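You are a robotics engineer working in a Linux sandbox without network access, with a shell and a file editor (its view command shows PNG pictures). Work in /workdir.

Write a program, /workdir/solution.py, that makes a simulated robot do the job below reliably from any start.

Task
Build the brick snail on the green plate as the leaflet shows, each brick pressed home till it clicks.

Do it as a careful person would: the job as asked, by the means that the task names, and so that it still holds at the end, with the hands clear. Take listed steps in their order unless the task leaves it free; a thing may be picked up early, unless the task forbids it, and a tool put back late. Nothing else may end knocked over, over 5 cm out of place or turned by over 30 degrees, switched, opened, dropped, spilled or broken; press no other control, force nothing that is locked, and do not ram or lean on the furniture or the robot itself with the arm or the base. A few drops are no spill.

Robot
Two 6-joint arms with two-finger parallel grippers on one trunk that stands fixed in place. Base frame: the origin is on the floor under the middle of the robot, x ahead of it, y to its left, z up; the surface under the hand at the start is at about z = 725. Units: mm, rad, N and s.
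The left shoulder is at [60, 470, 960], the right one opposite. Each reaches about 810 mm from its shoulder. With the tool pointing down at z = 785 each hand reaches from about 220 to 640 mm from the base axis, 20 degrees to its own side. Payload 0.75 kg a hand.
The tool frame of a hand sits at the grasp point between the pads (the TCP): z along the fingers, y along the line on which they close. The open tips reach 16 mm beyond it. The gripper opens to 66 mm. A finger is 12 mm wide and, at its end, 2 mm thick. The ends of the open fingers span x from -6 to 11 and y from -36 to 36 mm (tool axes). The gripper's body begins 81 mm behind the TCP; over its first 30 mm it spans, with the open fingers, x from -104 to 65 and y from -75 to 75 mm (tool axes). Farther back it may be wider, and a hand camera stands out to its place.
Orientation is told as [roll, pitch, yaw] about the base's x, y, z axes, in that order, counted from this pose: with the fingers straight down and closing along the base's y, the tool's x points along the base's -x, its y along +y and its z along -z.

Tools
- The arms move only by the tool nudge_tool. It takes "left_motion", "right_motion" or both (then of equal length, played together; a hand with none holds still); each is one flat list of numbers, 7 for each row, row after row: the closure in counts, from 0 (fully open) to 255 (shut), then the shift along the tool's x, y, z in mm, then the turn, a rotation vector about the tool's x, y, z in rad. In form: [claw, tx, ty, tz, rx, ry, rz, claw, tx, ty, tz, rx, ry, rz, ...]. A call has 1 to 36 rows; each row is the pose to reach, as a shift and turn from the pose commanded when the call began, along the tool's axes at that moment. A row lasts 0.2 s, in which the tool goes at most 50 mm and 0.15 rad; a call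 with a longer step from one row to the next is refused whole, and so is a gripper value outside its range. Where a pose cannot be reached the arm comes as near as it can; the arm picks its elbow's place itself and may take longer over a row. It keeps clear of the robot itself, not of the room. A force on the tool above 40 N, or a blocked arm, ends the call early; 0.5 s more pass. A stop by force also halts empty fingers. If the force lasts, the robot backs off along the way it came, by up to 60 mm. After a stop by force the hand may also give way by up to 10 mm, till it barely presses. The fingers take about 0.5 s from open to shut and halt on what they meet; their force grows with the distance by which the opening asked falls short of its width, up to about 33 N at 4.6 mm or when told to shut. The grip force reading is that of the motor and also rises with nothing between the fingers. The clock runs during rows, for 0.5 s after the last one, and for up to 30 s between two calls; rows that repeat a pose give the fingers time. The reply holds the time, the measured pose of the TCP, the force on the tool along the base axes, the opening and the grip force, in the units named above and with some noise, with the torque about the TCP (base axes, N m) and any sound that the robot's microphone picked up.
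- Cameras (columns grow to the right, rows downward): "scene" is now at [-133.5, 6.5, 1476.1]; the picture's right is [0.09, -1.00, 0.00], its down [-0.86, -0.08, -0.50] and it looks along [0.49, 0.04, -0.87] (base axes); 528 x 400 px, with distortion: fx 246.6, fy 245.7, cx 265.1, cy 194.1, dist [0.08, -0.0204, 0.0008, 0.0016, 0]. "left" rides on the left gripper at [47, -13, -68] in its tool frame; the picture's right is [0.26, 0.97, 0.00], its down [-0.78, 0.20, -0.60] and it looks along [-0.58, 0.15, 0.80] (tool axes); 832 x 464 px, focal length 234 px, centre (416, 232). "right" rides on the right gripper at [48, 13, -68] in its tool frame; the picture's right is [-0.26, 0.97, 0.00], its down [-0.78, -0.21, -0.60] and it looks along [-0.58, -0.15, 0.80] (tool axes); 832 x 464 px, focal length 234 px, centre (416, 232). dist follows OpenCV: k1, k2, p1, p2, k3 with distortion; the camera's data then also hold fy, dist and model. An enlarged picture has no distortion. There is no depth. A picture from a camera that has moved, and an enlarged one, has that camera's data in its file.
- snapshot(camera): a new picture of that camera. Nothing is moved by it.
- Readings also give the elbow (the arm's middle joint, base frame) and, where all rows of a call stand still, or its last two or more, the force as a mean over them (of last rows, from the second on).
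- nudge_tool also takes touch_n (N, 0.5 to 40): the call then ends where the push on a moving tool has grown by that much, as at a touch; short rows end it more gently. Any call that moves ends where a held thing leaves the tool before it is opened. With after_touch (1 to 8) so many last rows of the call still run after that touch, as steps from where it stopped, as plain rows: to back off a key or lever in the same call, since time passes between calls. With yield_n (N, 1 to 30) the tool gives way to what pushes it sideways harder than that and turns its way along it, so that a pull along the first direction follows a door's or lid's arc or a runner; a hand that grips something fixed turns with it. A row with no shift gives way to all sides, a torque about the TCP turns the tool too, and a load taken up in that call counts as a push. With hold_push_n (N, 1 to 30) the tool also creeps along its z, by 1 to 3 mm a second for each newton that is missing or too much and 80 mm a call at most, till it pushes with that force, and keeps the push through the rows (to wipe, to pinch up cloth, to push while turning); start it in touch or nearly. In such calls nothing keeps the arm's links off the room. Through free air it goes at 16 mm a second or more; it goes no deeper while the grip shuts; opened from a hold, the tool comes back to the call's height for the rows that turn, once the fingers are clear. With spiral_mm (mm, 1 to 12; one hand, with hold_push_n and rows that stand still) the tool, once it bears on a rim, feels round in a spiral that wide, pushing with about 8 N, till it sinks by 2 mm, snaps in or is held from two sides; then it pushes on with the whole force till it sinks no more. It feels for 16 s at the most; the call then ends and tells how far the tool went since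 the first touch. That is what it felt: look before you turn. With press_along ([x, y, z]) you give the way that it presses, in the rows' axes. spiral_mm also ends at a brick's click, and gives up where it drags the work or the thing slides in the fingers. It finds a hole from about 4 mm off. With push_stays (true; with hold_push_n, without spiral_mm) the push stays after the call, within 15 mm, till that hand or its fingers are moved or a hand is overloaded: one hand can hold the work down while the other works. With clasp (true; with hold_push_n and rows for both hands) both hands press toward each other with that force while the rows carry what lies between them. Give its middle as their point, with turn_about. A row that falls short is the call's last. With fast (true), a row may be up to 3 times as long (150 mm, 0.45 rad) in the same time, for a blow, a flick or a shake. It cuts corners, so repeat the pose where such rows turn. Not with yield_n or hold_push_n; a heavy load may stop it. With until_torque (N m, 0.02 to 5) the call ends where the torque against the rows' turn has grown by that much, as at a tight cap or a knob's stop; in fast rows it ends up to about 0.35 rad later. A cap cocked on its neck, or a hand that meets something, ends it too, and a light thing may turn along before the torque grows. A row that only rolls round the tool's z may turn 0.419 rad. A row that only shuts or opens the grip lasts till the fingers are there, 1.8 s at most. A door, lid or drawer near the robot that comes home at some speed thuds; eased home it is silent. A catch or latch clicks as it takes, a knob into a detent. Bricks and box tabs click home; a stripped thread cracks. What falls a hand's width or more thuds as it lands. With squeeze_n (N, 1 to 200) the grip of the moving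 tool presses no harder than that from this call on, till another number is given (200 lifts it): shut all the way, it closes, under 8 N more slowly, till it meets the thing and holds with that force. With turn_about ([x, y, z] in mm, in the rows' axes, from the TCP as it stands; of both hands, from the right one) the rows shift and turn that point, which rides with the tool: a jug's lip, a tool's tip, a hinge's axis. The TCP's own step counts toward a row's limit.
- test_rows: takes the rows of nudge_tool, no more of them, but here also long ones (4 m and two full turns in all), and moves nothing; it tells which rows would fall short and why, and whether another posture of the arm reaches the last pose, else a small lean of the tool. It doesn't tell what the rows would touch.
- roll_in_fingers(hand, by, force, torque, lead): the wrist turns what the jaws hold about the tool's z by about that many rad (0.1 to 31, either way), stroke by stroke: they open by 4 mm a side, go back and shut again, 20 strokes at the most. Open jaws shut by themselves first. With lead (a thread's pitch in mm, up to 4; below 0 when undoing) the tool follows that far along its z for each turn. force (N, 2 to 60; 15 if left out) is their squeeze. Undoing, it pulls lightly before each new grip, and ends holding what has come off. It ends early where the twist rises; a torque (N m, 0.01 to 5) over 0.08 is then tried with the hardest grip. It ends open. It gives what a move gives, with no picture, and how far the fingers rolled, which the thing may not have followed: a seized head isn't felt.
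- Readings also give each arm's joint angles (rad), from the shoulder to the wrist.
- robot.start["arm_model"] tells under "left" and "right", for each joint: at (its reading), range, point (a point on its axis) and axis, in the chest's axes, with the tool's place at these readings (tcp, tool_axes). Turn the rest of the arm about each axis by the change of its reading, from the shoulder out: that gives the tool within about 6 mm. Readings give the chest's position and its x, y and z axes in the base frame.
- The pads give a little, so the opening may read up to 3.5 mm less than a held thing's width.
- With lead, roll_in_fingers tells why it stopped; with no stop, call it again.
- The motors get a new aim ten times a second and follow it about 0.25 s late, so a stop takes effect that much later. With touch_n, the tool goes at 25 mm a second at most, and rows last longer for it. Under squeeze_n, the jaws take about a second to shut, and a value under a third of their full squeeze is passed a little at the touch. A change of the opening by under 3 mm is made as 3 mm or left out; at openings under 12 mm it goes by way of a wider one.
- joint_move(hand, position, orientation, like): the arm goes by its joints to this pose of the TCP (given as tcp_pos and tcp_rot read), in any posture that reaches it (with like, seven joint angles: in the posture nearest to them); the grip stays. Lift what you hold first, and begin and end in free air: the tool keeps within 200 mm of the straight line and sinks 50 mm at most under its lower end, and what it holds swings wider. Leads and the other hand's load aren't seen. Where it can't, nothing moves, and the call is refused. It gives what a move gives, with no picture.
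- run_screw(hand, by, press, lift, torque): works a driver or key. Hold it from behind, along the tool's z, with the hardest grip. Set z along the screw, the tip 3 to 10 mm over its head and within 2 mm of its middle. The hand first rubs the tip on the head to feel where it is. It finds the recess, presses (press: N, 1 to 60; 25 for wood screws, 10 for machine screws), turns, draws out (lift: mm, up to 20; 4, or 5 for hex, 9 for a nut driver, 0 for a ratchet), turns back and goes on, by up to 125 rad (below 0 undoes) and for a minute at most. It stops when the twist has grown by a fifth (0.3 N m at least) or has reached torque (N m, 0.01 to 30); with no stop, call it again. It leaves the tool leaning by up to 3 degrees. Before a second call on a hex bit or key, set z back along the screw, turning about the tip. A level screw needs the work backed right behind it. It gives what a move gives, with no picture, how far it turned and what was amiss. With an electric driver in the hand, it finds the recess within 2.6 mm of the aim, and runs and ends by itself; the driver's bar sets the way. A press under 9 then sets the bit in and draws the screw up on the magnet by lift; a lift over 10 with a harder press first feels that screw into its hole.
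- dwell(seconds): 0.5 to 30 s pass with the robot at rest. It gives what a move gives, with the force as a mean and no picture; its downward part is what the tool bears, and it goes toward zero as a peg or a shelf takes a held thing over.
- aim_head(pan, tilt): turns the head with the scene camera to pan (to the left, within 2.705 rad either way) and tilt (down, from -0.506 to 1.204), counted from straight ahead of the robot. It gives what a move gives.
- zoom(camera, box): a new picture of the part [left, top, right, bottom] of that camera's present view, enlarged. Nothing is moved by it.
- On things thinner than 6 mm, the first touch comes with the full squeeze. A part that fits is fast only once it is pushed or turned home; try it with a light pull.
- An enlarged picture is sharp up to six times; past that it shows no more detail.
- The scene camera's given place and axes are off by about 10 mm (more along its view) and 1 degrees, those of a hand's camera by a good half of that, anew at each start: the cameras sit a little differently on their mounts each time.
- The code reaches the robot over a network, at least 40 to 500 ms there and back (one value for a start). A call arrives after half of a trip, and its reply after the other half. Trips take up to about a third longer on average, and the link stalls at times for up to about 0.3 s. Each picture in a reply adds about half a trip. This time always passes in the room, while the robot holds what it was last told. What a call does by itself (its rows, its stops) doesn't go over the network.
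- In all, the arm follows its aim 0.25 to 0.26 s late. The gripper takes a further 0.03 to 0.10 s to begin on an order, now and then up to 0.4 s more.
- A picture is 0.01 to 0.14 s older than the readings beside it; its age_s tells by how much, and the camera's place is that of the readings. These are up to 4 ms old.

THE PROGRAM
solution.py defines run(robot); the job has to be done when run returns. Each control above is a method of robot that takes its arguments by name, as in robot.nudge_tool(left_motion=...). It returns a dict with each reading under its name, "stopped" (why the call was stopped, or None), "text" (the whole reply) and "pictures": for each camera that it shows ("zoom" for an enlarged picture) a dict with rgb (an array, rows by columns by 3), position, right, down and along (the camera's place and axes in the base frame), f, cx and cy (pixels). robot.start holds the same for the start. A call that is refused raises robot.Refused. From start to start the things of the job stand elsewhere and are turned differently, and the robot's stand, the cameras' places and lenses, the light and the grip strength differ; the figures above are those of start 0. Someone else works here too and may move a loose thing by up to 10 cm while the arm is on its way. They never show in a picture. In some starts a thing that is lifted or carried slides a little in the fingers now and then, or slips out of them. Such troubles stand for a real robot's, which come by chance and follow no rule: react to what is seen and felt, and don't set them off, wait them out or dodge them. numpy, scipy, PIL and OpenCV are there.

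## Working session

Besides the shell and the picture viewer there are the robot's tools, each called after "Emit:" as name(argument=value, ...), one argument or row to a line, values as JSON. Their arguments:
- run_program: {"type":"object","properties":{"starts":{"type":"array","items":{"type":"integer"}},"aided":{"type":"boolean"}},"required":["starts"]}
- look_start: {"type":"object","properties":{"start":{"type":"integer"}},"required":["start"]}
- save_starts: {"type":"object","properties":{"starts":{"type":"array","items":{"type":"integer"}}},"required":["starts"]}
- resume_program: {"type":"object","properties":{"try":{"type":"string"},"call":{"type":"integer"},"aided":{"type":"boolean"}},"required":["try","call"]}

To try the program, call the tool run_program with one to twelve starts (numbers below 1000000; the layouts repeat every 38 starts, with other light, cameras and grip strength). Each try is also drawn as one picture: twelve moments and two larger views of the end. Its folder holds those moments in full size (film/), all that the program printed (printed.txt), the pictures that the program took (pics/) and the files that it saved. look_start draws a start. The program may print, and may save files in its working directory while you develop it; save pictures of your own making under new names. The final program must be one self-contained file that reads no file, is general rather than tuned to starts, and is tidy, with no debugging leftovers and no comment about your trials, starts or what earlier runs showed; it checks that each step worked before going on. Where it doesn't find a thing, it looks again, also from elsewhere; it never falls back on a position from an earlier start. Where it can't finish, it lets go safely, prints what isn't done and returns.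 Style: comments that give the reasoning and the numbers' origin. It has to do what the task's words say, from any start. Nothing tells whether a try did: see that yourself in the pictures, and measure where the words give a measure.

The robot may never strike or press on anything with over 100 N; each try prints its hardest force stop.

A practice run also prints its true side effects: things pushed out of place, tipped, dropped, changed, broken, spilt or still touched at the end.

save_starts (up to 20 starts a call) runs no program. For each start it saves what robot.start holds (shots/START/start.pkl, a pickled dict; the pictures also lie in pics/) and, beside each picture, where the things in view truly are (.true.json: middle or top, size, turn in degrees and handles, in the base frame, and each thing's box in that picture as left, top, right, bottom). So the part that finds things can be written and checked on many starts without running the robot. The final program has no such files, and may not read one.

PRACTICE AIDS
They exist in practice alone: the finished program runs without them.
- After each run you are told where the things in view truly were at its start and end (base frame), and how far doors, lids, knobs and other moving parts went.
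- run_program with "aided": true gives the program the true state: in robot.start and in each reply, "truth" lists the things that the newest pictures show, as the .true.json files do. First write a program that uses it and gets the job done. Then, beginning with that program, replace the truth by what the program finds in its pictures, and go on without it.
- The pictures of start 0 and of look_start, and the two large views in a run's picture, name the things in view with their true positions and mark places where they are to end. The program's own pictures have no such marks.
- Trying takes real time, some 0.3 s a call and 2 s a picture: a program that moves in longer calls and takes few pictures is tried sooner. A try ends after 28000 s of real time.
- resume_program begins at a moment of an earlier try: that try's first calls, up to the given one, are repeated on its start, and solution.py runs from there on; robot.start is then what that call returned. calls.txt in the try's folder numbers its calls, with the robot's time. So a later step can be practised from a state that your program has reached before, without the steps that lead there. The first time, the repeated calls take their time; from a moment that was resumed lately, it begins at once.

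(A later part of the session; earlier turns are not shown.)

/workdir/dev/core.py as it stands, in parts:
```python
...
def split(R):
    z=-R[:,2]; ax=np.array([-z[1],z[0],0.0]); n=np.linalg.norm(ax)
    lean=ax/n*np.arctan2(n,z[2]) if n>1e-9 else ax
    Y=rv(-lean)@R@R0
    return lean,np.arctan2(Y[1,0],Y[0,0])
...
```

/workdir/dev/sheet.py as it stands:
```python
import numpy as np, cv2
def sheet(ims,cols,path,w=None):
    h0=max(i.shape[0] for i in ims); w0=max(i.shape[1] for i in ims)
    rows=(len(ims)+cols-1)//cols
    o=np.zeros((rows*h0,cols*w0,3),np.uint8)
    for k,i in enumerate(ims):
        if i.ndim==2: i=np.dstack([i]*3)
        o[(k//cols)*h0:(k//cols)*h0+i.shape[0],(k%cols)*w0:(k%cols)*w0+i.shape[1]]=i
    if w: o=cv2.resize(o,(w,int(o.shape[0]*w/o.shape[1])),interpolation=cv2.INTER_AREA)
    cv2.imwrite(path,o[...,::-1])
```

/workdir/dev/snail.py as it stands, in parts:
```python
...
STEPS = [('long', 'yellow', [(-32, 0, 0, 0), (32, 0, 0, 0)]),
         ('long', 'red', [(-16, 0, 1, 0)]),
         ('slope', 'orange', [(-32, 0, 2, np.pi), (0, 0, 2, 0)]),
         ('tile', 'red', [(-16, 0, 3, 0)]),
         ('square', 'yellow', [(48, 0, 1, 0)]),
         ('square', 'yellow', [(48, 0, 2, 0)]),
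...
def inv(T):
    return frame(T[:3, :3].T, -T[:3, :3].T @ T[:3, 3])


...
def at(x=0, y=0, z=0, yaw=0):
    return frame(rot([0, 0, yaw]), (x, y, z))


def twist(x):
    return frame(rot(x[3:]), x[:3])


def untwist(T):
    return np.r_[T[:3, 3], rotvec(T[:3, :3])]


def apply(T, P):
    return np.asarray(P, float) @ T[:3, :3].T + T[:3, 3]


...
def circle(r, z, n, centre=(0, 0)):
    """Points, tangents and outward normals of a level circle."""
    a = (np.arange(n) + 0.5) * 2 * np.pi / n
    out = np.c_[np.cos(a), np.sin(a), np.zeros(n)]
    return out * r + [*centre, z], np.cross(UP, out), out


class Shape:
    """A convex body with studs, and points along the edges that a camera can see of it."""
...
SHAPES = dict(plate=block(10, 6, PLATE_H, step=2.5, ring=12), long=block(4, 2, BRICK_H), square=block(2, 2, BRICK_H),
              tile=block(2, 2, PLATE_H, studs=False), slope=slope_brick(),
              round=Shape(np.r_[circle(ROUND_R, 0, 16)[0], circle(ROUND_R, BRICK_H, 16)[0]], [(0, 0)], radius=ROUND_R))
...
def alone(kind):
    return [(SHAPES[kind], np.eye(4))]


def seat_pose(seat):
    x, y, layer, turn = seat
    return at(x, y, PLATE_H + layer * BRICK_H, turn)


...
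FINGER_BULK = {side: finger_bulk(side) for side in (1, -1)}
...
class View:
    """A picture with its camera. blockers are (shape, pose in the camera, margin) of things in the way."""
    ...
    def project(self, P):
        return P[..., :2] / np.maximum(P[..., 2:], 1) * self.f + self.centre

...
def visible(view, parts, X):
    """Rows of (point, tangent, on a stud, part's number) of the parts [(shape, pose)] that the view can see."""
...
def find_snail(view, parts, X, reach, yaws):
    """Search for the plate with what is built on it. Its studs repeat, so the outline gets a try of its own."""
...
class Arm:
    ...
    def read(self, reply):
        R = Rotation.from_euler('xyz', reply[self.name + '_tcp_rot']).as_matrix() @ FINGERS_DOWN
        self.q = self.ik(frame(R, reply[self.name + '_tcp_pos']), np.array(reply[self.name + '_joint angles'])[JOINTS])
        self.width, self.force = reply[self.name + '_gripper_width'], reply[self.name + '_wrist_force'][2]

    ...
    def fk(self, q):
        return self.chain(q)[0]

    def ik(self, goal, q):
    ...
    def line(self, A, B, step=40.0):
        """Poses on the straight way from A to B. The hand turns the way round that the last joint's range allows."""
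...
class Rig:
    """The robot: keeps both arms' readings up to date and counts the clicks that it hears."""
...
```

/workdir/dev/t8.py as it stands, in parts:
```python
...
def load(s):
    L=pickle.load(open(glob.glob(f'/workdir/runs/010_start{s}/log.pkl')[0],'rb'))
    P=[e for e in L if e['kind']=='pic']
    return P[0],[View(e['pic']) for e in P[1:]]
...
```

```bash
cd /workdir/dev; cat > t12.py <<'E'
import pickle,sys,numpy as np
np.set_printoptions(suppress=True,linewidth=220,precision=1,formatter={'float':lambda v:'%5.1f'%v})
L=pickle.load(open(f'/workdir/runs/{sys.argv[1]}/log.pkl','rb')); a,b=int(sys.argv[2]),int(sys.argv[3])
last={}
calls={e['n']:e for e in L if e['control']=='nudge_tool'}
for e in L:
    if e['control']=='state':
        p=last.get(e['arm'])
        if p and a<=e['n']<=b:
            rows=np.reshape(calls[e['n']]['args'][e['arm']+'_motion'],(-1,7))
            print(e['n'],len(rows),'R' if np.abs(rows[:,4:]).max()>0 else ' ','dcmd',(e['cmd']-p['cmd'])*1e3,'dq',(e['q']-p['q'])*1e3,'lag',(e['q']-e['cmd'])*1e3)
        last[e['arm']]=e
E
python3 t12.py 011_start1 37 82
```

```text
37 1 R dcmd [ 10.8 -59.8   4.6   8.4  34.8   9.4] dq [  5.5  -2.1  -5.1   2.7  32.7   1.8] lag [ -1.8  42.0   1.4  -9.6  -7.2  -1.1]
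38 2 R dcmd [-12.6  64.6 -15.8  -0.2 -20.9 -12.3] dq [ -6.5   5.0  -6.6   3.9 -16.1   0.4] lag [  4.4 -17.6  10.6  -5.4  -2.4  11.7]
40 4   dcmd [ -7.5  27.8  -4.7  -0.6 -23.4  -6.2] dq [ -6.8  30.0 -12.8  -0.6 -15.6  -7.7] lag [  5.0 -15.5   2.5  -5.4   5.4  10.1]
41 2   dcmd [ -4.2  14.5  -7.9  -0.2  -6.8  -3.9] dq [ -3.9  15.5  -8.8  -0.1  -6.9  -3.5] lag [  5.3 -14.5   1.6  -5.4   5.3  10.5]
42 1   dcmd [ -2.7   8.6  -4.6  -0.1  -4.0  -2.5] dq [ -3.0   7.8  -1.6  -0.4  -4.4  -2.5] lag [  5.1 -15.2   4.7  -5.6   5.0  10.5]
44 1   dcmd [ -1.9   9.0 -10.9   0.1   1.8  -2.0] dq [ -0.9  10.4 -14.2  -0.7   0.7  -0.7] lag [  6.1 -13.8   1.3  -6.4   3.9  11.8]
45 1   dcmd [ -1.1   2.7   3.5  -0.2  -6.3  -0.8] dq [ -3.9   0.9   0.1   1.5  -3.1  -4.7] lag [  3.3 -15.7  -2.1  -4.8   7.1   8.0]
46 1   dcmd [  2.2   1.1   6.1  -0.3  -7.1   2.7] dq [  0.3   0.8   2.1  -1.6 -11.0   1.3] lag [  1.4 -15.9  -6.1  -6.1   3.1   6.6]
47 3 R dcmd [  0.0 -69.7  -4.7  -1.1  27.0   3.1] dq [ -0.5 -10.5   0.1   3.7  23.7  -2.9] lag [  0.9  43.3  -1.3  -1.3  -0.2   0.6]
49 3 R dcmd [ 28.4 -59.9  44.3  -2.3  37.8  23.8] dq [ 24.0 -75.8  39.1  -0.7  26.6  22.7] lag [ -3.4  27.3  -6.6   0.3 -11.3  -0.4]
50 3 R dcmd [-12.6  64.6 -19.8  -0.1 -20.9 -12.3] dq [ -5.4  18.6   0.1  -1.6  -5.2  -8.7] lag [  3.9 -18.7  13.3  -1.2   4.5   3.2]
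52 4   dcmd [ -8.6  38.1 -26.7  -0.2 -11.7  -7.9] dq [ -7.0  38.7 -29.3  -0.6  -5.8  -8.3] lag [  5.4 -18.1  10.7  -1.6  10.4   2.9]
53 2   dcmd [ -2.8  14.7  -8.6  -0.2  -6.3  -2.5] dq [ -2.9  14.5  -9.2  -0.1  -5.4  -2.6] lag [  5.3 -18.3  10.1  -1.5  11.2   2.8]
54 2   dcmd [ -2.3   9.7  -4.9  -0.1  -5.0  -2.1] dq [ -2.4   9.7  -5.4   0.1  -6.4  -2.3] lag [  5.2 -18.3   9.6  -1.3   9.8   2.5]
56 1   dcmd [ -3.5   6.3  -2.3  -0.1  -4.1  -3.3] dq [ -3.7   7.2  -4.3  -0.1  -2.9  -1.5] lag [  5.0 -17.5   7.6  -1.3  11.0   4.2]
57 1   dcmd [ -0.0   3.4   0.5  -0.1  -3.9   0.2] dq [ -0.0   2.7  -1.9   0.3  -3.8  -0.1] lag [  5.0 -18.1   5.2  -0.8  11.0   3.9]
58 1   dcmd [ -0.1  -0.8   6.6  -0.2  -5.7   0.2] dq [ -1.3  -0.9   1.9   0.7  -7.0  -1.6] lag [  3.9 -18.2   0.5   0.0   9.8   2.0]
59 3 R dcmd [  1.4 -71.9   1.9   1.0  33.6   0.0] dq [ -0.2 -10.9  -1.4  -3.4  25.0  -0.9] lag [  2.3  42.8  -2.8  -4.4   1.1   1.1]
61 2 R dcmd [ 28.6 -62.8  51.6   3.6  26.3  26.2] dq [ 21.2 -77.0  42.6   5.0  28.7  17.0] lag [ -5.0  28.6 -11.8  -3.0   3.6  -8.2]
62 3 R dcmd [-12.6  64.6 -19.8  -3.5 -20.9  -7.7] dq [ -2.1  21.1   3.4  -1.5 -17.2   6.7] lag [  5.5 -15.0  11.4  -1.0   7.3   6.2]
64 4   dcmd [ -9.1  36.0 -30.5  -0.1  -5.9  -8.8] dq [ -7.9  36.5 -28.1  -0.4  -6.6  -5.3] lag [  6.7 -14.5  13.7  -1.3   6.6   9.8]
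65 2   dcmd [ -4.2  15.9 -13.2  -0.0  -2.8  -4.1] dq [ -5.3  15.3 -12.7   0.2  -4.8  -5.3] lag [  5.6 -15.0  14.2  -1.2   4.6   8.6]
66 1   dcmd [ -1.4   8.7  -3.3  -0.2  -5.5  -1.1] dq [  0.1   9.2  -4.0  -0.2  -5.2   0.4] lag [  7.1 -14.6  13.5  -1.2   4.9  10.1]
68 1   dcmd [ -3.8   6.4  -3.6  -0.0  -3.0  -3.7] dq [ -4.1   6.0  -3.5  -0.0  -2.7  -3.9] lag [  6.8 -15.1  13.7  -1.2   5.2   9.8]
69 1   dcmd [ -0.5   5.3  -2.9  -0.1  -2.4  -0.4] dq [ -2.0   6.5  -6.2   0.0  -0.4  -2.0] lag [  5.3 -13.9  10.4  -1.1   7.2   8.1]
70 1   dcmd [  1.5  -0.7   3.3  -0.1  -2.5   1.7] dq [ -0.6  -0.4   0.3   1.6  -3.9  -1.5] lag [  3.1 -13.6   7.4   0.6   5.9   4.9]
71 3 R dcmd [  0.6 -67.3   8.9   1.6  29.6   1.4] dq [ -0.0 -12.2  -1.1  -3.3  25.9  -0.9] lag [  2.5  41.5  -2.6  -4.3   2.2   2.6]
73 2 R dcmd [ 29.9 -70.2  63.5   1.7  10.7  22.8] dq [ 25.1 -84.1  54.3   0.9   5.5  16.2] lag [ -2.3  27.6 -11.8  -5.1  -3.0  -4.0]
74 3 R dcmd [-12.6  64.6 -19.7  -0.1 -21.0 -12.3] dq [ -7.5  21.7   2.4   3.0 -13.9  -3.9] lag [  2.8 -15.3  10.4  -2.0   4.1   4.5]
76 4   dcmd [ -8.5  34.5 -24.3  -0.2 -10.5  -7.9] dq [ -7.7  32.9 -24.1  -0.3  -7.3  -9.1] lag [  3.6 -16.9  10.5  -2.1   7.3   3.3]
77 2   dcmd [ -2.6  16.1  -9.7  -0.2  -6.6  -2.2] dq [ -3.5  19.4 -10.8  -0.2  -8.7  -3.0] lag [  2.7 -13.6   9.4  -2.2   5.2   2.5]
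78 1   dcmd [ -1.5   6.3  -4.4  -0.0  -1.9  -1.4] dq [ -1.3   4.1  -3.9   0.0  -0.2  -1.3] lag [  2.9 -15.7   9.9  -2.1   6.8   2.6]
80 1   dcmd [ -3.2   8.9  -5.7  -0.1  -3.3  -3.0] dq [ -3.6  10.4  -8.4  -0.0  -2.1  -3.5] lag [  2.5 -14.3   7.2  -2.1   8.0   2.1]
81 1   dcmd [  0.2   3.9   0.5  -0.2  -4.4   0.5] dq [  0.4   4.8   0.1  -0.2  -4.9   0.7] lag [  2.6 -13.4   6.8  -2.1   7.6   2.3]
82 1   dcmd [  0.0   4.4   0.0  -0.1  -4.4   0.3] dq [ -0.6   1.7   0.1   0.2  -3.8  -0.6] lag [  2.1 -16.1   6.9  -1.8   8.1   1.5]
```

```bash
cd /workdir/dev; cat > t13.py <<'E'
import pickle,sys,numpy as np
import snail as S
np.set_printoptions(suppress=True,linewidth=220,precision=2,formatter={'float':lambda v:'%6.2f'%v})
for run in ('011_start1','011_start2'):
    L=pickle.load(open(f'/workdir/runs/{run}/log.pkl','rb'))
    last={}; out=[]
    calls={e['n']:e for e in L if e['control']=='nudge_tool'}
    prevpure=False
    for e in L:
        if e['control']=='state':
            p=last.get(e['arm'])
            rows=np.reshape(calls[e['n']]['args'][e['arm']+'_motion'],(-1,7))
            pure=np.abs(rows[:,4:]).max()==0 and np.abs(rows[:,1:4]).max()>0
            if p and pure and prevpure and abs(e['force']-p['force'])<2.5:
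                d=S.untwist(S.inv(p['pose'])@e['pose'])
                out.append(np.r_[e['n'],len(rows),rows[-1,1:4],d[:3]-rows[-1,1:4],d[3:]*1e3,calls[e['n']]['r']['clock']-calls[p['n']]['r']['clock']])
            prevpure=pure
            last[e['arm']]=e
    out=np.array(out); print(len(out)); print(out[:22]); print('std',out[:,5:11].std(0),'mad',1.48*np.median(np.abs(out[:,5:11]),0))
    for n in (1,2): print(n,1.48*np.median(np.abs(out[out[:,1]==n][:,5:11]),0))
    for k in range(3): print('corr round',np.corrcoef(out[:,2+k].round()-out[:,2+k],out[:,5+k])[0,1],'lag1',np.corrcoef(out[1:,5+k],out[:-1,5+k])[0,1])
E
python3 t13.py
```

```text
108
[[ 41.00   2.00   2.07  -0.98   5.54   0.07  -0.35   0.17   0.12   0.09   0.24   1.40]
 [ 42.00   1.00   1.35  -0.53   3.29   0.17   0.80   0.32  -1.91   0.03   0.22   1.20]
 [ 44.00   1.00   1.12  -1.57   1.94  -0.17  -1.27  -0.24   3.01   1.01  -0.13   2.10]
 [ 45.00   1.00   0.41   0.68   2.31   1.38  -0.84  -1.79   2.17  -1.00   0.02   1.20]
 [ 46.00   1.00  -1.36   0.88   2.02   1.61  -2.15  -1.07   7.90   2.36   0.08   1.20]
 [ 53.00   2.00   1.37  -1.15   5.48   0.29  -0.32  -0.39   0.09   0.07   0.19   1.50]
 [ 54.00   2.00   1.12  -0.57   3.85   0.23  -0.62  -0.25   2.07   0.12   0.14   1.40]
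 [ 56.00   1.00   1.72  -0.08   2.75   0.26  -0.39  -0.14   0.03   0.02   2.10   2.10]
 [ 57.00   1.00  -0.08   0.12   1.86   0.14  -1.03  -0.96   3.00   0.12   0.02   1.20]
 [ 58.00   1.00  -0.12   1.07   1.22   0.78  -1.89  -1.19   6.04   0.19   0.02   1.20]
 [ 65.00   2.00   2.21  -1.82   4.92   0.74  -0.47  -0.34   2.19   0.03   0.09   1.40]
 [ 66.00   1.00   0.62  -0.40   3.71  -0.59  -0.33  -0.03  -0.02   0.11   0.18   1.20]
 [ 68.00   1.00   1.92  -0.28   2.52   0.22  -0.07  -0.31   0.14  -0.01   0.09   2.00]
 [ 69.00   1.00   0.22  -0.39   2.02   0.92  -0.49  -0.22   0.07  -0.03   0.01   1.30]
 [ 70.00   1.00  -0.87   0.41   0.44   1.01  -1.13  -0.54   4.06  -0.90  -0.03   1.30]
 [ 77.00   2.00   1.26  -1.35   5.90   0.74  -0.39   1.28   0.10   0.13   0.30   1.40]
 [ 78.00   1.00   0.78  -0.58   2.14  -0.04   0.02  -1.05   0.05  -0.02   0.01   1.20]
 [ 80.00   1.00   1.60  -0.64   3.23   0.41  -0.52  -0.03   0.13  -0.02   0.07   2.20]
 [ 81.00   1.00  -0.23   0.10   2.15   0.01  -0.14   0.34  -0.04   0.12   0.17   1.20]
 [ 82.00   1.00  -0.11   0.05   2.26   0.41  -0.41  -1.36   2.01   0.10   0.06   1.30]
 [112.00   2.00  -3.32   1.21   4.98  -0.26   0.19  -0.40  -0.15   0.92   0.03   1.50]
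 [113.00   2.00  -1.28   0.03   3.95   0.16  -0.90  -0.45  -0.00  -0.00  -0.01   1.30]]
std [  0.64   0.64   0.99   2.02   1.40   0.74] mad [  0.65   0.70   0.76   0.35   0.17   0.10]
1 [  0.60   0.74   0.79   0.29   0.17   0.04]
2 [  0.68   0.66   0.67   0.54   0.19   0.28]
corr round -0.06867896491723613 lag1 0.21720803592404755
corr round -0.08473257161806994 lag1 0.27762426281448954
corr round 0.13656848169542285 lag1 0.28680254001051564
85
[[ 38.00   3.00   0.94   2.84   8.14  -0.80  -1.02  -1.49   2.09  -2.92   0.13   1.50]
 [ 39.00   2.00   0.49   2.49   5.03   0.23  -0.01   0.28   0.10   0.09   0.08   1.40]
 [ 41.00   1.00  -0.74   1.08   2.29  -0.24  -0.17  -2.27   0.07   0.07   0.00   1.90]
 [ 42.00   2.00   0.61   0.70   3.97  -1.84  -1.07  -2.97   5.05  -6.96   0.17   1.30]
 [ 44.00   1.00   0.04   0.02   0.57   0.07   0.06  -0.57   0.00   0.00   0.00   1.20]
 [ 70.00   2.00  -0.31  -0.60   5.76  -0.09   0.18   0.03  -0.86  -0.12  -1.81   1.40]
 [ 71.00   1.00   0.13  -0.34   3.79  -0.46  -0.83   0.54   0.83   0.08   1.85   1.10]
 [ 73.00   1.00   0.19   0.59   2.35   0.26  -0.27  -0.13  -0.03  -0.13   0.01   2.00]
 [ 74.00   1.00  -0.06   0.08   1.89  -0.31   0.38  -0.51   0.87  -2.10   1.77   1.10]
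 [ 75.00   1.00   0.47  -0.46   0.80  -0.44  -0.02   0.06  -0.00  -0.01  -0.00   1.10]
 [ 76.00   1.00   1.07   0.07   2.17  -1.10  -0.33  -0.62   1.20  -2.18  -1.86   1.20]
 [105.00   2.00  -1.21   0.52   5.62   0.67  -0.24   0.17  -1.98  -0.03   0.04   1.40]
 [106.00   2.00  -2.19   0.53   3.37  -1.22  -0.54  -1.28   3.16  -3.83   0.03   1.30]
 [108.00   1.00   0.51   1.42   1.81  -1.61  -1.34  -0.10   2.06  -0.89   0.06   2.10]
 [109.00   1.00   0.66   1.26   1.97  -0.34   0.18   1.34  -1.97  -0.02   0.04   1.10]
 [110.00   1.00   0.24  -0.35  -0.97  -0.24   0.35   1.07   0.00   0.00   0.00   1.20]
 [111.00   1.00   0.02   0.04   1.22  -0.02  -0.04  -1.12   0.00   0.00   0.00   1.20]
 [143.00   2.00  -0.44   0.55   6.05  -0.20  -0.40  -0.05   3.67  -1.85  -1.78   1.30]
 [144.00   1.00  -0.60   0.41   3.82  -0.17   0.45   0.74  -2.00   2.03  -0.00   1.20]
 [146.00   1.00  -0.88  -0.34   1.75   0.03  -0.77  -0.42   2.05  -1.95   0.04   1.90]
 [147.00   1.00  -0.20   0.62   2.18  -0.93   0.21  -0.70   1.63  -0.91  -1.89   1.20]
 [148.00   1.00   0.98  -0.25   0.99  -1.18  -0.62  -0.11   2.05  -1.96   0.06   1.10]]
std [  0.71   0.59   0.87   1.81   2.21   1.09] mad [  0.67   0.58   0.82   1.51   2.74   0.08]
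1 [  0.69   0.58   0.92   1.51   2.86   0.06]
2 [  0.64   0.51   0.60   1.39   0.89   0.13]
corr round -0.20558065130863265 lag1 0.12775571059066135
corr round -0.1506433660893598 lag1 0.0713775526402111
corr round 0.03029485391702993 lag1 0.09204082939840913
```

```bash
cd /workdir/dev; cat > t14.py <<'E'
import pickle,sys,numpy as np
for run in ('011_start1','011_start2'):
    L=pickle.load(open(f'/workdir/runs/{run}/log.pkl','rb'))
    for arm in ('left','right'):
        Q=np.array([e['r'][arm+'_joint angles'] for e in L if 'r' in e and arm+'_joint angles' in e['r']])
        o=[]
        for j in (0,1,3,4,5,6):
            q=np.unique(Q[:,j]); per=np.linspace(1.1e-3,4e-3,30000)
            a=np.abs(np.exp(2j*np.pi*q[None]/per[:,None]).mean(1)); i=a.argmax(); o.append('%.4f(%.2f,n%d)'%(per[i]*1e3,a[i],len(q)))
        print(run,arm,o)
print([e['r']['left_joint angles'] for e in L if 'r' in e and 'left_joint angles' in e['r']][36:48])
E
python3 t14.py
```

```text
011_start1 left ['2.3421(0.55,n96)', '1.7453(0.55,n123)', '2.3415(0.53,n132)', '1.7459(0.56,n61)', '2.3413(0.53,n146)', '2.3417(0.56,n118)']
011_start1 right ['2.3420(0.57,n68)', '2.3416(0.54,n95)', '1.7453(0.55,n76)', '1.7403(0.53,n34)', '2.3422(0.54,n103)', '1.7454(0.59,n76)']
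011_start2 left ['2.3420(0.51,n111)', '2.3418(0.54,n168)', '1.7455(0.53,n184)', '1.7452(0.57,n76)', '2.3423(0.55,n200)', '1.7453(0.54,n146)']
011_start2 right ['1.7453(0.59,n33)', '1.7453(0.49,n40)', '2.3418(0.67,n25)', '1.7461(0.63,n26)', '2.3432(0.62,n43)', '1.7454(0.60,n42)']
[[1.115, 1.11, 0.0, 0.764, 0.209, 0.84, -0.508], [1.114, 1.136, 0.0, 0.756, 0.22, 0.838, -0.518], [1.114, 1.138, 0.0, 0.752, 0.218, 0.838, -0.515], [1.114, 1.107, 0.0, 0.759, 0.211, 0.881, -0.506], [0.967, 0.609, 0.0, 1.63, -0.513, 0.62, 1.215], [0.988, 0.609, 0.0, 1.646, -0.525, 0.632, 1.248], [0.988, 0.644, 0.0, 1.641, -0.546, 0.627, 1.271], [0.979, 0.679, 0.0, 1.616, -0.553, 0.62, 1.272], [0.976, 0.695, 0.0, 1.604, -0.555, 0.614, 1.272], [0.974, 0.709, 0.0, 1.595, -0.557, 0.611, 1.272], [0.972, 0.712, 0.0, 1.593, -0.56, 0.606, 1.274], [0.97, 0.716, 0.0, 1.593, -0.562, 0.602, 1.274]]
```

```bash
cd /workdir/dev; cat > t15.py <<'E'
import pickle,sys,numpy as np,types
import snail as S, cv2
from sheet import sheet
ims=[]
for run in sys.argv[1:]:
    s=int(run.split('start')[1])%38
    L=pickle.load(open(f'/workdir/runs/{run}/log.pkl','rb'))
    st=pickle.load(open(f'/workdir/shots/{s}/start.pkl','rb'))
    rig=S.Rig(types.SimpleNamespace(start=st))
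    for arm in rig.arms:
        C=arm.fk(arm.q); cmd=arm.q; R=[]
        for e in L:
            if e['control']=='nudge_tool' and arm.name+'_motion' in e['args']:
                rows=np.reshape(e['args'][arm.name+'_motion'],(-1,7)); prev=cmd; way=np.zeros(6)
                for row in rows:
                    c=arm.ik(C@S.twist(row[1:]),cmd); way=np.where(np.abs(c-cmd)>3e-4,np.sign(c-cmd),way); cmd=c
                C=C@S.twist(rows[-1,1:]); q0=arm.q; arm.read(e['r'])
                if e['r']['stopped']: C=arm.fk(arm.q); cmd=arm.q
                R.append(np.r_[(arm.q-cmd)*1e3,way*(np.abs(arm.q-q0)>0.003),arm.force])
        R=np.array(R); im=np.full((6*90,380,3),255,np.uint8)
        for j in range(6):
            y0=j*90+45+(15 if j==1 else 0); k=0.9 if j==1 else 2
            cv2.line(im,(0,y0),(380,y0),(0,0,0)); 
            for v in (-10,10): cv2.line(im,(0,int(y0-k*v)),(380,int(y0-k*v)),(210,210,210))
            for i,r in enumerate(R):
                if r[6+j] and r[12]<9: cv2.circle(im,(int(i*375/len(R)),int(y0-k*np.clip(r[j],-40/k,45/k+10))),1,(255,0,0) if r[6+j]>0 else (0,0,255),-1)
        ims.append(im)
sheet(ims,4,'/workdir/pics/lag.png')
E
python3 t15.py 011_start1 011_start2
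```

```text
(no output)
```

View /workdir/pics/lag.png

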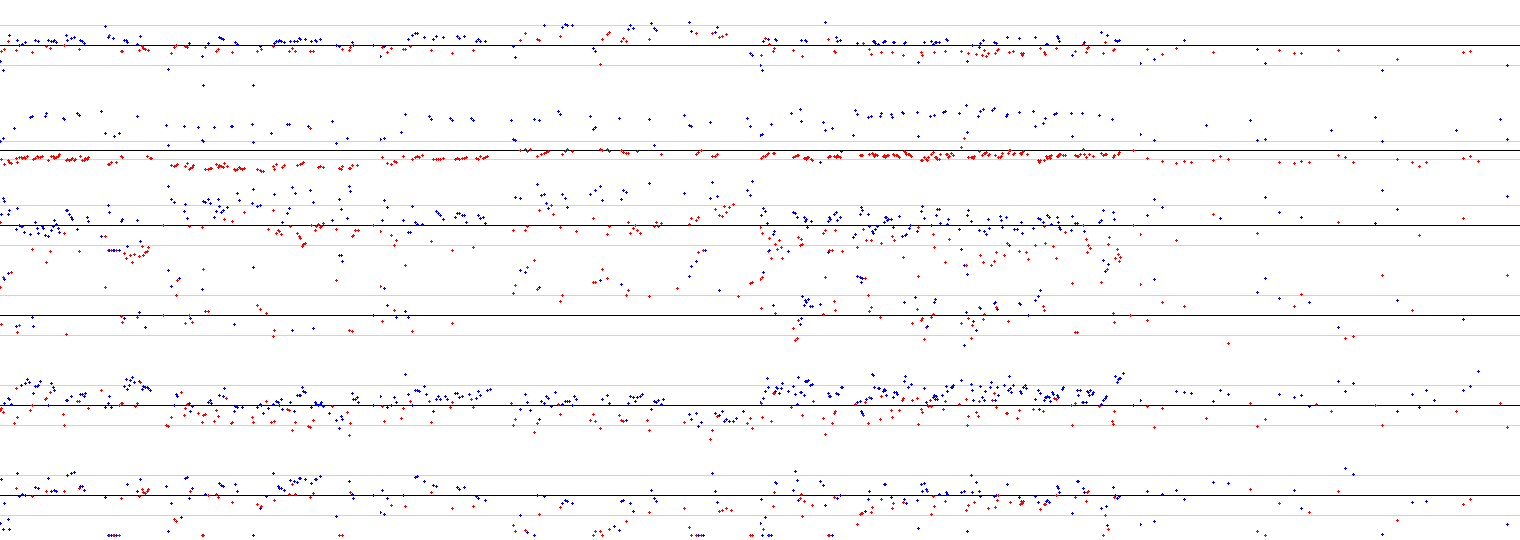

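```bash
cd /workdir; for r in 011_start1 011_start2; do awk '/PLAN long red/{f=1} f' runs/$r/printed.txt | grep "PLAN\|push [0-9][0-9]\|heard\|clicked\|CLICK\|slant" | cut -c1-110 | sed 's/^\[[0-9]* [0-9]*s\] *//' | awk '/slant/{n++;next} /push/{p=p"|"$0; last=$0; k++; if(k==1)first=$0; next} /PLAN/{print; n=0;k=0;next} /heard/{next} {print "    landings",n,"pushes",k,first,"...",last,$0}'; done; tail -40 runs/011_start2/printed.txt | grep -v "File\|\^\|~" | head -5;  awk '/PLAN round/{f=1} f' runs/011_start2/printed.txt | grep -v "shift\|File\|\^\|~" | cut -c1-170 | head -22
```

```text
PLAN long red left cost 2.1 at [304. 386. 725.] lean [ -5. -11.] yaw -23 spot None real 411
    landings 2 pushes 7 push 10 [0.11 0.22 3.12 0.78 0.23 0.08] 10.8 30.4 ... push 45 [ 8.63  0.48 -3.09  2.7  -3.1   2.14] 2.1 30.7 red long: NO CLICK
PLAN slope orange right cost 0.0 at [ 347. -285.  727.] lean [ 0. -0.] yaw 88 spot None real 539
    landings 2 pushes 2 push 12 [ 0.76 -0.12  1.93  1.39 -0.15 -0.14] 10.6 30.4 ... push 20 [ 0.47 -0.03  0.85  1.08 -0.11 -0.01] 14.4 30.4 orange slope: clicked
PLAN slope orange left cost 1.8 at [473. 293. 727.] lean [ 0. -0.] yaw -42 spot None real 652
PLAN slope orange left cost 0.0 at [354.  66. 727.] lean [ 0. -0.] yaw -25 spot None real 733
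    landings 2 pushes 1 push 20 [ 0.56 -0.63 -0.31  0.03  0.45  0.54] 19.6 30.4 ... push 20 [ 0.56 -0.63 -0.31  0.03  0.45  0.54] 19.6 30.4 orange slope: clicked
PLAN tile red right cost 0.0 at [ 352. -218.  728.] lean [ 0. -0.] yaw -1 spot None real 840
    landings 2 pushes 4 push 11 [ 0.11 -1.24  4.77 -1.67  0.72 -0.56] 14.8 30.4 ... push 26 [-1.05 -0.16  0.75 -1.38  0.72  0.12] 23.3 30.4 red tile: clicked
PLAN square yellow right cost 0.0 at [ 286. -314.  727.] lean [ 0. -0.] yaw -2 spot None real 980
    landings 1 pushes 1 push 20 [ 0.07  1.75  0.31 -0.06  0.49 -0.22] 20.2 30.4 ... push 20 [ 0.07  1.75  0.31 -0.06  0.49 -0.22] 20.2 30.4 yellow square: clicked
PLAN square yellow left cost 0.0 at [298. 186. 726.] lean [ 0. -0.] yaw 2 spot None real 1063
    landings 3 pushes 2 push 10 [ 0.09 -0.08  3.21  0.53  0.38  0.1 ] 8.0 30.4 ... push 20 [ 0.77 -0.93 -0.1   0.38  0.44  0.1 ] 16.6 30.4 yellow square: clicked
PLAN round black left cost 0.0 at [242. 362. 728.] lean [ 0. -0.] yaw -0 spot None real 1210
    landings 1 pushes 3 push 12 [-0.91  0.72  5.26  0.67  0.03 -0.  ] 13.6 14.4 ... push 26 [ 2.04 -2.11 -4.2  -1.7  -1.23 -0.  ] 16.5 14.7     clicked = self.place(leg.arm, seat)
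PLAN long red left cost 1.9 at [301. 456. 726.] lean [ 0. -0.] yaw -2 spot None real 205
    landings 1 pushes 3 push 20 [-0.12 -0.32  2.52 -0.1  -0.92 -0.16] 14.7 30.4 ... push 31 [ 0.5  -0.85 -0.68 -0.1  -1.1  -0.22] 28.0 30.4 red long: clicked
PLAN slope orange left cost 2.1 at [532. 373. 727.] lean [ 8. -9.] yaw 43 spot None real 286
    landings 4 pushes 1 push 20 [-1.04  0.55 -0.84 -0.37  0.85  0.96] 15.8 30.4 ... push 20 [-1.04  0.55 -0.84 -0.37  0.85  0.96] 15.8 30.4 orange slope: clicked
PLAN slope orange right cost 7.4 at [ 379. -182.  728.] lean [ 0. -0.] yaw 91 spot [275.   0. 725. 
PLAN slope orange left cost 0.4 at [274.   1. 725.] lean [ 0. -0.] yaw -179 spot None real 471
    landings 2 pushes 1 push 20 [ 0.03 -0.75 -0.48 -0.28  0.25  0.24] 14.1 30.4 ... push 20 [ 0.03 -0.75 -0.48 -0.28  0.25  0.24] 14.1 30.4 orange slope: clicked
PLAN tile red left cost 8.1 at [ 379. -114.  729.] lean [-24.  -1.] yaw -88 spot None real 571
PLAN tile red right cost 8.9 at [ 368. -221.  729.] lean [ 0. -0.] yaw 0 spot [275.   0. 725.   0. 
PLAN tile red left cost 1.9 at [275.  -0. 725.] lean [ 0. -0.] yaw 0 spot None real 635
    landings 4 pushes 2 push 10 [-0.42  0.07  2.08  0.19  0.84  0.19] 8.4 30.7 ... push 20 [-0.03 -0.99 -0.98 -0.13  0.52  0.19] 19.1 30.7 red tile: clicked
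PLAN square yellow left cost 0.0 at [373. 274. 727.] lean [ 0. -0.] yaw 3 spot None real 797
    landings 2 pushes 1 push 20 [ 0.46 -0.6  -0.5   0.16 -0.01 -0.41] 21.6 30.4 ... push 20 [ 0.46 -0.6  -0.5   0.16 -0.01 -0.41] 21.6 30.4 yellow square: clicked
PLAN square yellow right cost 7.0 at [ 319. -215.  727.] lean [ 0. -0.] yaw 0 spot [275.   0. 725. 
PLAN square yellow left cost 0.0 at [275.  -0. 725.] lean [ 0. -0.] yaw -0 spot None real 931
    landings 1 pushes 1 push 20 [ 0.33 -0.74 -0.62 -0.26  0.54 -0.02] 19.9 30.4 ... push 20 [ 0.33 -0.74 -0.62 -0.26  0.54 -0.02] 19.9 30.4 yellow square: clicked
PLAN round black left cost 0.0 at [462. 443. 727.] lean [ 0. -0.] yaw -0 spot None real 997
    landings 1 pushes 5 push 11 [-0.42  0.75  4.27  0.29 -0.22 -0.  ] 15.3 14.2 ... push 35 [ 2.31 -2.89 -6.52 -1.31 -0.49 -0.  ] 29.1 15.0     clicked = self.place(leg.arm, seat)
    clicked = self.place(leg.arm, seat)
    self.sight(arm, seat)
    r=old(self,*a,**k)
    X = self.feel(arm, view)
    raise Trouble("the held brick can't be made out")
[459 676s] PLAN round black left cost 0.0 at [462. 443. 727.] lean [ 0. -0.] yaw -0 spot None real 997
[462 682s]   spy 0.81 [14.9 -6.6 -0.1  0.   0.   0. ]
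[465 686s]   spy 0.81 [-0.6  0.2  0.5  0.   0.  -0. ]
[473 696s]   fetched True 14.1 0.81 [0.2 1.7 0.1 0.5 0.3 0. ]
[475 701s]   sight held 0.66 snail 0.83 REL [-4.03 -6.07 40.15 -0.37  0.09  0.  ] F 0.6 plate [436.2  69.1 725.2  -0.2  -0.1 174.3] H [-2.  -0.1 25.3]
[475 701s]   slant [0.12 0.43]
[478 705s]   sight held 0.73 snail 0.76 REL [ 1.42 10.43 29.51 -0.08 -0.21 -0.  ] F 2.9 plate [436.3  69.  724.9  -0.4  -0.1 174.3] H [-2.   0.  25.4]
[482 710s]   sight held 0.77 snail 0.76 REL [-0.11  1.87  9.45 -0.04 -0.35 -0.  ] F 2.6 plate [436.4  68.8 724.9  -0.3  -0.2 174.3] H [-2.1  0.  25.4]
[486 716s]      push 11 [-0.42  0.75  4.27  0.29 -0.22 -0.  ] 15.3 14.2
[487 716s]   sight held 0.76 snail 0.77 REL [-0.17  0.49  4.85 -0.61  0.05 -0.  ] F 15.3 plate [436.4  69.  724.6  -0.3  -0.3 174.3] H [-1.7 -0.  25.3]
[488 718s]      push 20 [-0.29  0.66  4.61 -0.39  0.07 -0.  ] 17.4 14.4
[489 720s]      push 26 [-0.57  0.99  4.4  -0.27  0.19 -0.  ] 23.0 14.4
[490 721s]      push 31 [-0.42  1.51  3.4  -0.27  0.19 -0.  ] 26.6 14.4
[491 723s] TEXT ['heard: click']
[491 723s]      push 35 [ 2.31 -2.89 -6.52 -1.31 -0.49 -0.  ] 29.1 15.0
[492 724s]      push 3 [ 2.6  -3.12 -6.42 -1.19 -0.61 -0.  ] 6.5 14.7
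[493 726s]      push 3 [ 3.24 -3.52 -6.3  -1.31 -0.84 -0.  ] 1.4 14.7
black round: the held brick can't be made out
[495 729s] TEXT ['heard: pop, click']
[497 732s] TEXT ['stopped in row 2 (left hand): the force on the tool passed its limit at 58 N (the readings are from after the stop); the commanded pose is now the measu
Traceback (most recent call last):
```

```bash
cd /workdir/dev; cat > show.py <<'E'
"""show.py run n1 n2 ... [crop=x0,y0,x1,y1] [cols=2] [w=1400]"""
import pickle,sys,numpy as np,cv2
from sheet import sheet
opt=dict(a.split('=') for a in sys.argv[1:] if '=' in a); ims=[]; L=None
for a in sys.argv[1:]:
    if '=' in a: continue
    if 'start' in a: L=[e for e in pickle.load(open(f'/workdir/runs/{a}/log.pkl','rb')) if e['control']=='look']; continue
    e=min(L,key=lambda e:abs(e['n']-int(a))); im=cv2.imdecode(e['png'],1)[...,::-1]
    if 'gamma' in opt: im=(255*(im/255.)**float(opt['gamma'])).astype(np.uint8)
    if 'crop' in opt: x0,y0,x1,y1=map(int,opt['crop'].split(',')); im=im[y0:y1,x0:x1]
    im=np.ascontiguousarray(im); cv2.putText(im,str(e['n']),(5,18),0,0.6,(0,255,255),2); ims.append(im)
sheet(ims,int(opt.get('cols',2)),'/workdir/pics/show.png',int(opt.get('w',1300)))
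E
python3 show.py 011_start2 482 487 494 011_start1 526 531 536 crop=216,60,616,400 cols=3 gamma=0.6
```

```text
(no output)
```

View /workdir/pics/show.png

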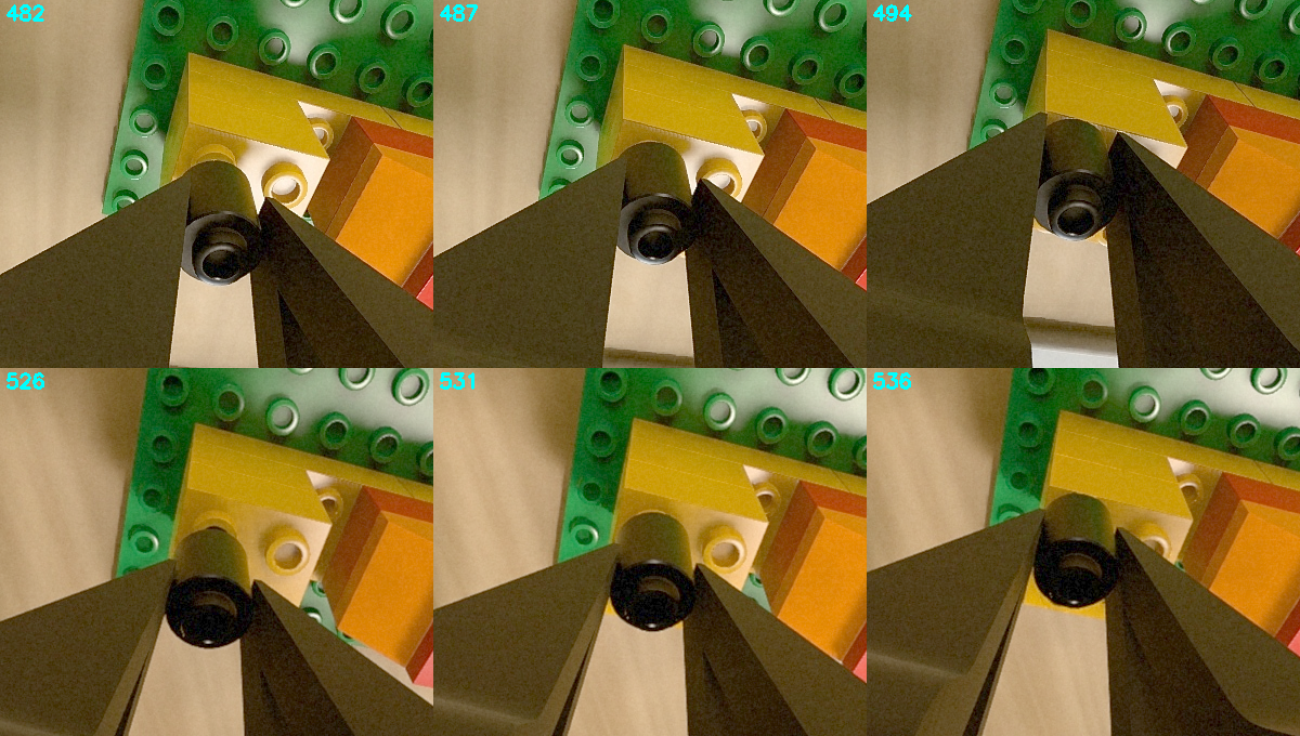

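```bash
cd /workdir/dev; cat > off.py <<'E'
import pickle,numpy as np,cv2
import snail as S
from snail import *
from sheet import sheet
np.set_printoptions(suppress=True,linewidth=200,precision=2)
D=np.array([1,1,1,57.3,57.3,57.3])
def f6(T): return np.round(untwist(T)*D,2)
_c={}
def load(run):
    if run not in _c: _c[run]=pickle.load(open(f'/workdir/runs/{run}/log.pkl','rb'))
    return _c[run]
def view_of(run,n):
    e=min((e for e in load(run) if e['control']=='look'),key=lambda e:abs(e['n']-n))
    T=e['pose']; v=View(dict(rgb=np.ascontiguousarray(cv2.imdecode(e['png'],1)[...,::-1]),f=e['f'],cx=e['centre'][0]+.5,cy=e['centre'][1]+.5,right=T[:3,0],down=T[:3,1],along=T[:3,2],position=T[:3,3]))
    v.balance=e['balance']; v.blockers=[(FINGER_BULK[s],inv(e['mount'])@at(y=s*e['width']/2),1.5) for s in (1,-1)]
    return v,e
ALL=[(k,seat_pose(s)) for k,_,ss in STEPS for s in ss]
def parts_upto(n): return alone('plate')+[(SHAPES[k],A) for k,A in ALL[:n]]
def draw(view,parts,X,img=None,col=(0,255,255),k=1):
    img=cv2.resize(view.rgb,None,fx=k,fy=k,interpolation=cv2.INTER_CUBIC) if img is None else img
    e=visible(view,parts,X)
    for u in (view.project(apply(X,e[:,:3]))+.5)*k-.5: cv2.circle(img,(int(u[0]*16),int(u[1]*16)),14,col,-1,cv2.LINE_AA,4)
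    return img
E
cat > t16.py <<'E'
from off import *
ims=[]
for run,n,W in (('011_start2',494,at(436.4,69,724.6,np.radians(174.3))),('011_start1',536,at(314,-29.6,725.6,np.radians(155.6)))):
    v,e=view_of(run,n); parts=parts_upto(8)
    f=find_snail(v,parts,inv(v.pose)@W,12,np.radians([-2,0,2])); X=f.X@ALL[8][1]; print(f.score)
    im=(255*(cv2.resize(v.rgb,None,fx=5,fy=5,interpolation=cv2.INTER_CUBIC)/255.)**0.55).astype(np.uint8)
    v.blockers=[]; im=draw(v,alone('round'),X,im,k=5); u=(v.project(apply(X,[0,0,14.]))*5).astype(int)
    ims.append(im[u[1]-350:u[1]+350,u[0]-300:u[0]+300])
sheet(ims,2,'/workdir/pics/show.png')
E
python3 t16.py
```

```text
0.7630290815886763
0.7073581311191108
```

View /workdir/pics/show.png

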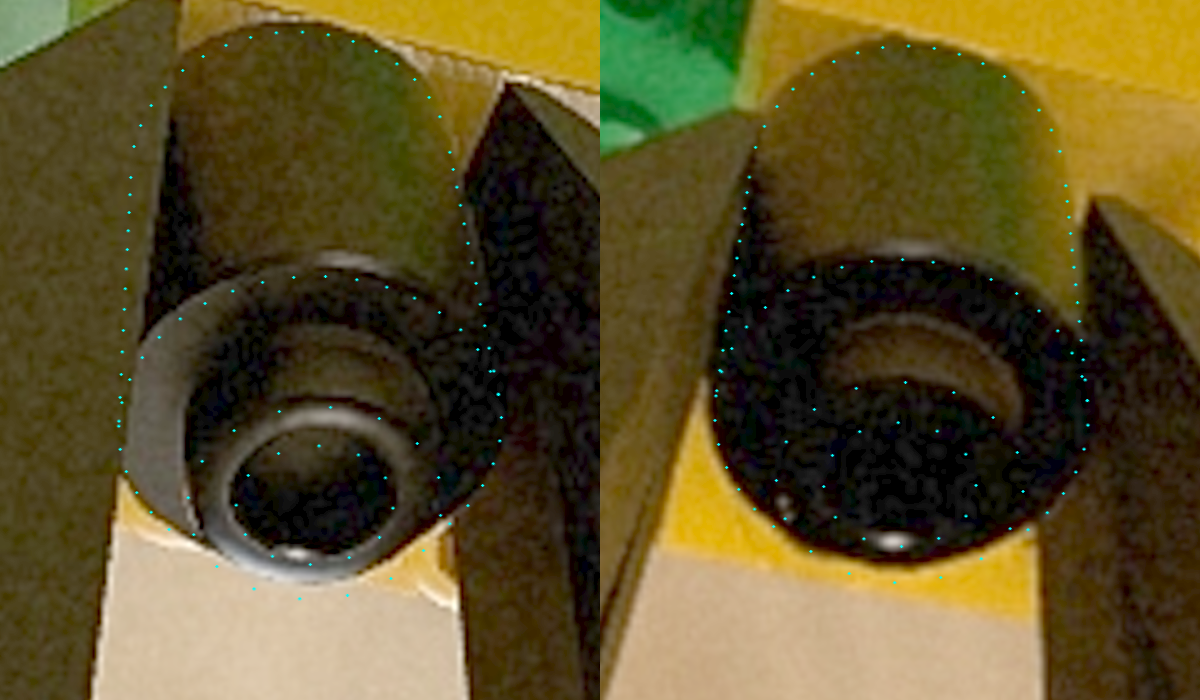

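```bash
cd /workdir/dev; python3 - <<'E'
from off import *
L=load('011_start2'); t=[e for e in L if 'r' in e and e['r'].get('truth')][2]['r']['truth']
for x in t[:11]: print({k:v for k,v in x.items() if k not in('box','boxes')})
E
python3 show.py 011_start2 465 473 011_start1 511 517 crop=266,100,566,340 cols=4 gamma=0.55 w=1500
```

```text
{'name': 'green base plate', 'centre': [446.0, 74.0, 730.0], 'size': [160.0, 96.0, 11.0], 'yaw': 174.0, 'tilt': 0, 'foot_top_z': [725.0, 736.0]}
{'name': 'yellow two-by-four brick', 'centre': [326.0, -139.0, 742.0], 'size': [64.0, 32.0, 23.0], 'yaw': -86.0, 'tilt': 0, 'foot_top_z': [730.0, 753.0]}
{'name': 'yellow two-by-four brick', 'centre': [417.0, 460.0, 737.0], 'size': [64.0, 32.0, 23.0], 'yaw': 6.0, 'tilt': 0, 'foot_top_z': [725.0, 748.0]}
{'name': 'red two-by-four brick', 'centre': [316.0, 448.0, 737.0], 'size': [64.0, 32.0, 23.0], 'yaw': 177.0, 'tilt': 0, 'foot_top_z': [725.0, 748.0]}
{'name': 'orange two-by-two sloped brick', 'centre': [386.0, -188.0, 742.0], 'size': [32.0, 32.0, 23.0], 'yaw': -89.0, 'tilt': 0, 'foot_top_z': [730.0, 753.0]}
{'name': 'orange two-by-two sloped brick', 'centre': [547.0, 365.0, 737.0], 'size': [32.0, 32.0, 23.0], 'yaw': 43.0, 'tilt': 0, 'foot_top_z': [725.0, 748.0]}
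{'name': 'red two-by-two building tile', 'centre': [388.0, -121.0, 733.0], 'size': [32.0, 32.0, 6.0], 'yaw': -88.0, 'tilt': 0, 'foot_top_z': [730.0, 736.0]}
{'name': 'yellow two-by-two brick', 'centre': [384.0, 264.0, 742.0], 'size': [32.0, 32.0, 23.0], 'yaw': 92.0, 'tilt': 0, 'foot_top_z': [730.0, 753.0]}
{'name': 'yellow two-by-two brick', 'centre': [326.0, -219.0, 742.0], 'size': [32.0, 32.0, 23.0], 'yaw': 91.0, 'tilt': 0, 'foot_top_z': [730.0, 753.0]}
{'name': 'black round brick', 'centre': [478.0, 436.0, 737.0], 'size': [16.0, 16.0, 23.0], 'yaw': 91.0, 'tilt': 0, 'foot_top_z': [725.0, 748.0]}
{'name': 'black round brick', 'centre': [314.0, 312.0, 742.0], 'size': [16.0, 16.0, 23.0], 'yaw': -76.0, 'tilt': 0, 'foot_top_z': [730.0, 753.0]}
```

View /workdir/pics/show.png

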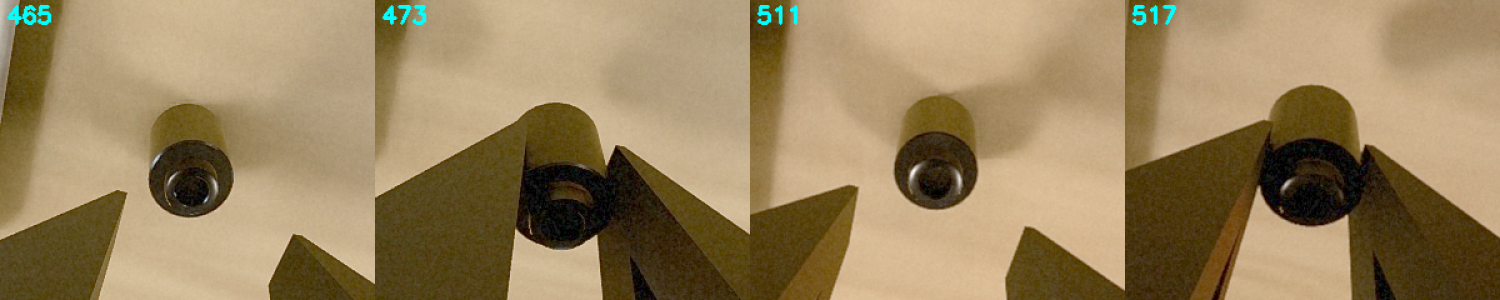

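```bash
cd /workdir/dev; cat > t17.py <<'E'
from off import *
cases=[]
for run,ns,W in (('011_start2',(482,487,494),at(436.4,69,724.6,np.radians(174.3))),('011_start1',(526,531,536),at(314,-29.6,725.6,np.radians(155.6)))):
  for n,h in zip(ns,(9,4,0)):
    v,e=view_of(run,n); parts=parts_upto(8)
    f=find_snail(v,parts,inv(v.pose)@W,12,np.radians([-2,0,2])); X=f.X@ALL[8][1]
    cases.append((v,X,X@at(z=h,y=2*(h>5))))
for R,H,sh in ((7.4,19.2,4.3),(7.6,19.2,4.3),(7.8,19.2,4.3),(7.6,19.0,4.0),(7.7,18.9,4.0),(7.7,19.2,3.7)):
    S.STUD_H=sh
    sp=Shape(np.r_[circle(R,0,16)[0],circle(R,H,16)[0]],[(0,0)],radius=R); o=[]
    for v,X,X0 in cases:
        f=fit(v,[(sp,np.eye(4))],X0,[3,3,3,.02,.02,.02],(1.5,1,.7,.5,.3,.25,.25)); o.append('%.2f %s'%(f.score,f6(inv(X)@f.X)[:3].round(1)))
    print(R,H,sh,' | '.join(o))
E
python3 t17.py
```

```text
7.4 19.2 4.3 0.76 [-0.3  2.   9.2] | 0.74 [-0.2  0.5  4.8] | 0.59 [-0.2 -0.4 -0.2] | 0.67 [0.3 2.6 9.3] | 0.67 [-0.4  0.7  5.4] | 0.62 [ 0.2 -0.7  0.5]
7.6 19.2 4.3 0.77 [-0.3  2.3  9. ] | 0.78 [-0.2  0.8  4.6] | 0.64 [-0.  -0.1 -0.5] | 0.68 [0.1 3.2 8.4] | 0.70 [-0.5  1.3  4.6] | 0.66 [ 0.1 -0.2 -0.2]
7.8 19.2 4.3 0.78 [-0.3  2.6  8.7] | 0.77 [-0.2  1.2  4.4] | 0.60 [ 0.1  0.  -0.3] | 0.68 [0.  3.9 7.4] | 0.66 [-0.6  1.8  3.8] | 0.67 [ 0.   0.4 -1. ]
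7.6 19.0 4.0 0.78 [-0.2  2.2  9.4] | 0.76 [-0.1  0.7  5.1] | 0.60 [-0.2 -0.2 -0.3] | 0.69 [0.2 3.2 8.8] | 0.68 [-0.4  1.1  5.1] | 0.66 [ 0.2 -0.3  0.2]
7.7 18.9 4.0 0.78 [-0.2  2.3  9.3] | 0.77 [-0.2  0.8  5. ] | 0.59 [-0.1 -0.2 -0.1] | 0.69 [0.2 3.4 8.4] | 0.65 [-0.5  1.4  4.8] | 0.67 [ 0.2 -0.1  0. ]
7.7 19.2 3.7 0.75 [-0.2  2.4  9.1] | 0.75 [-0.2  0.8  4.9] | 0.61 [-0.  -0.1 -0.4] | 0.65 [0.1 3.5 8.1] | 0.65 [-0.5  1.4  4.5] | 0.64 [ 0.1 -0.  -0.2]
```

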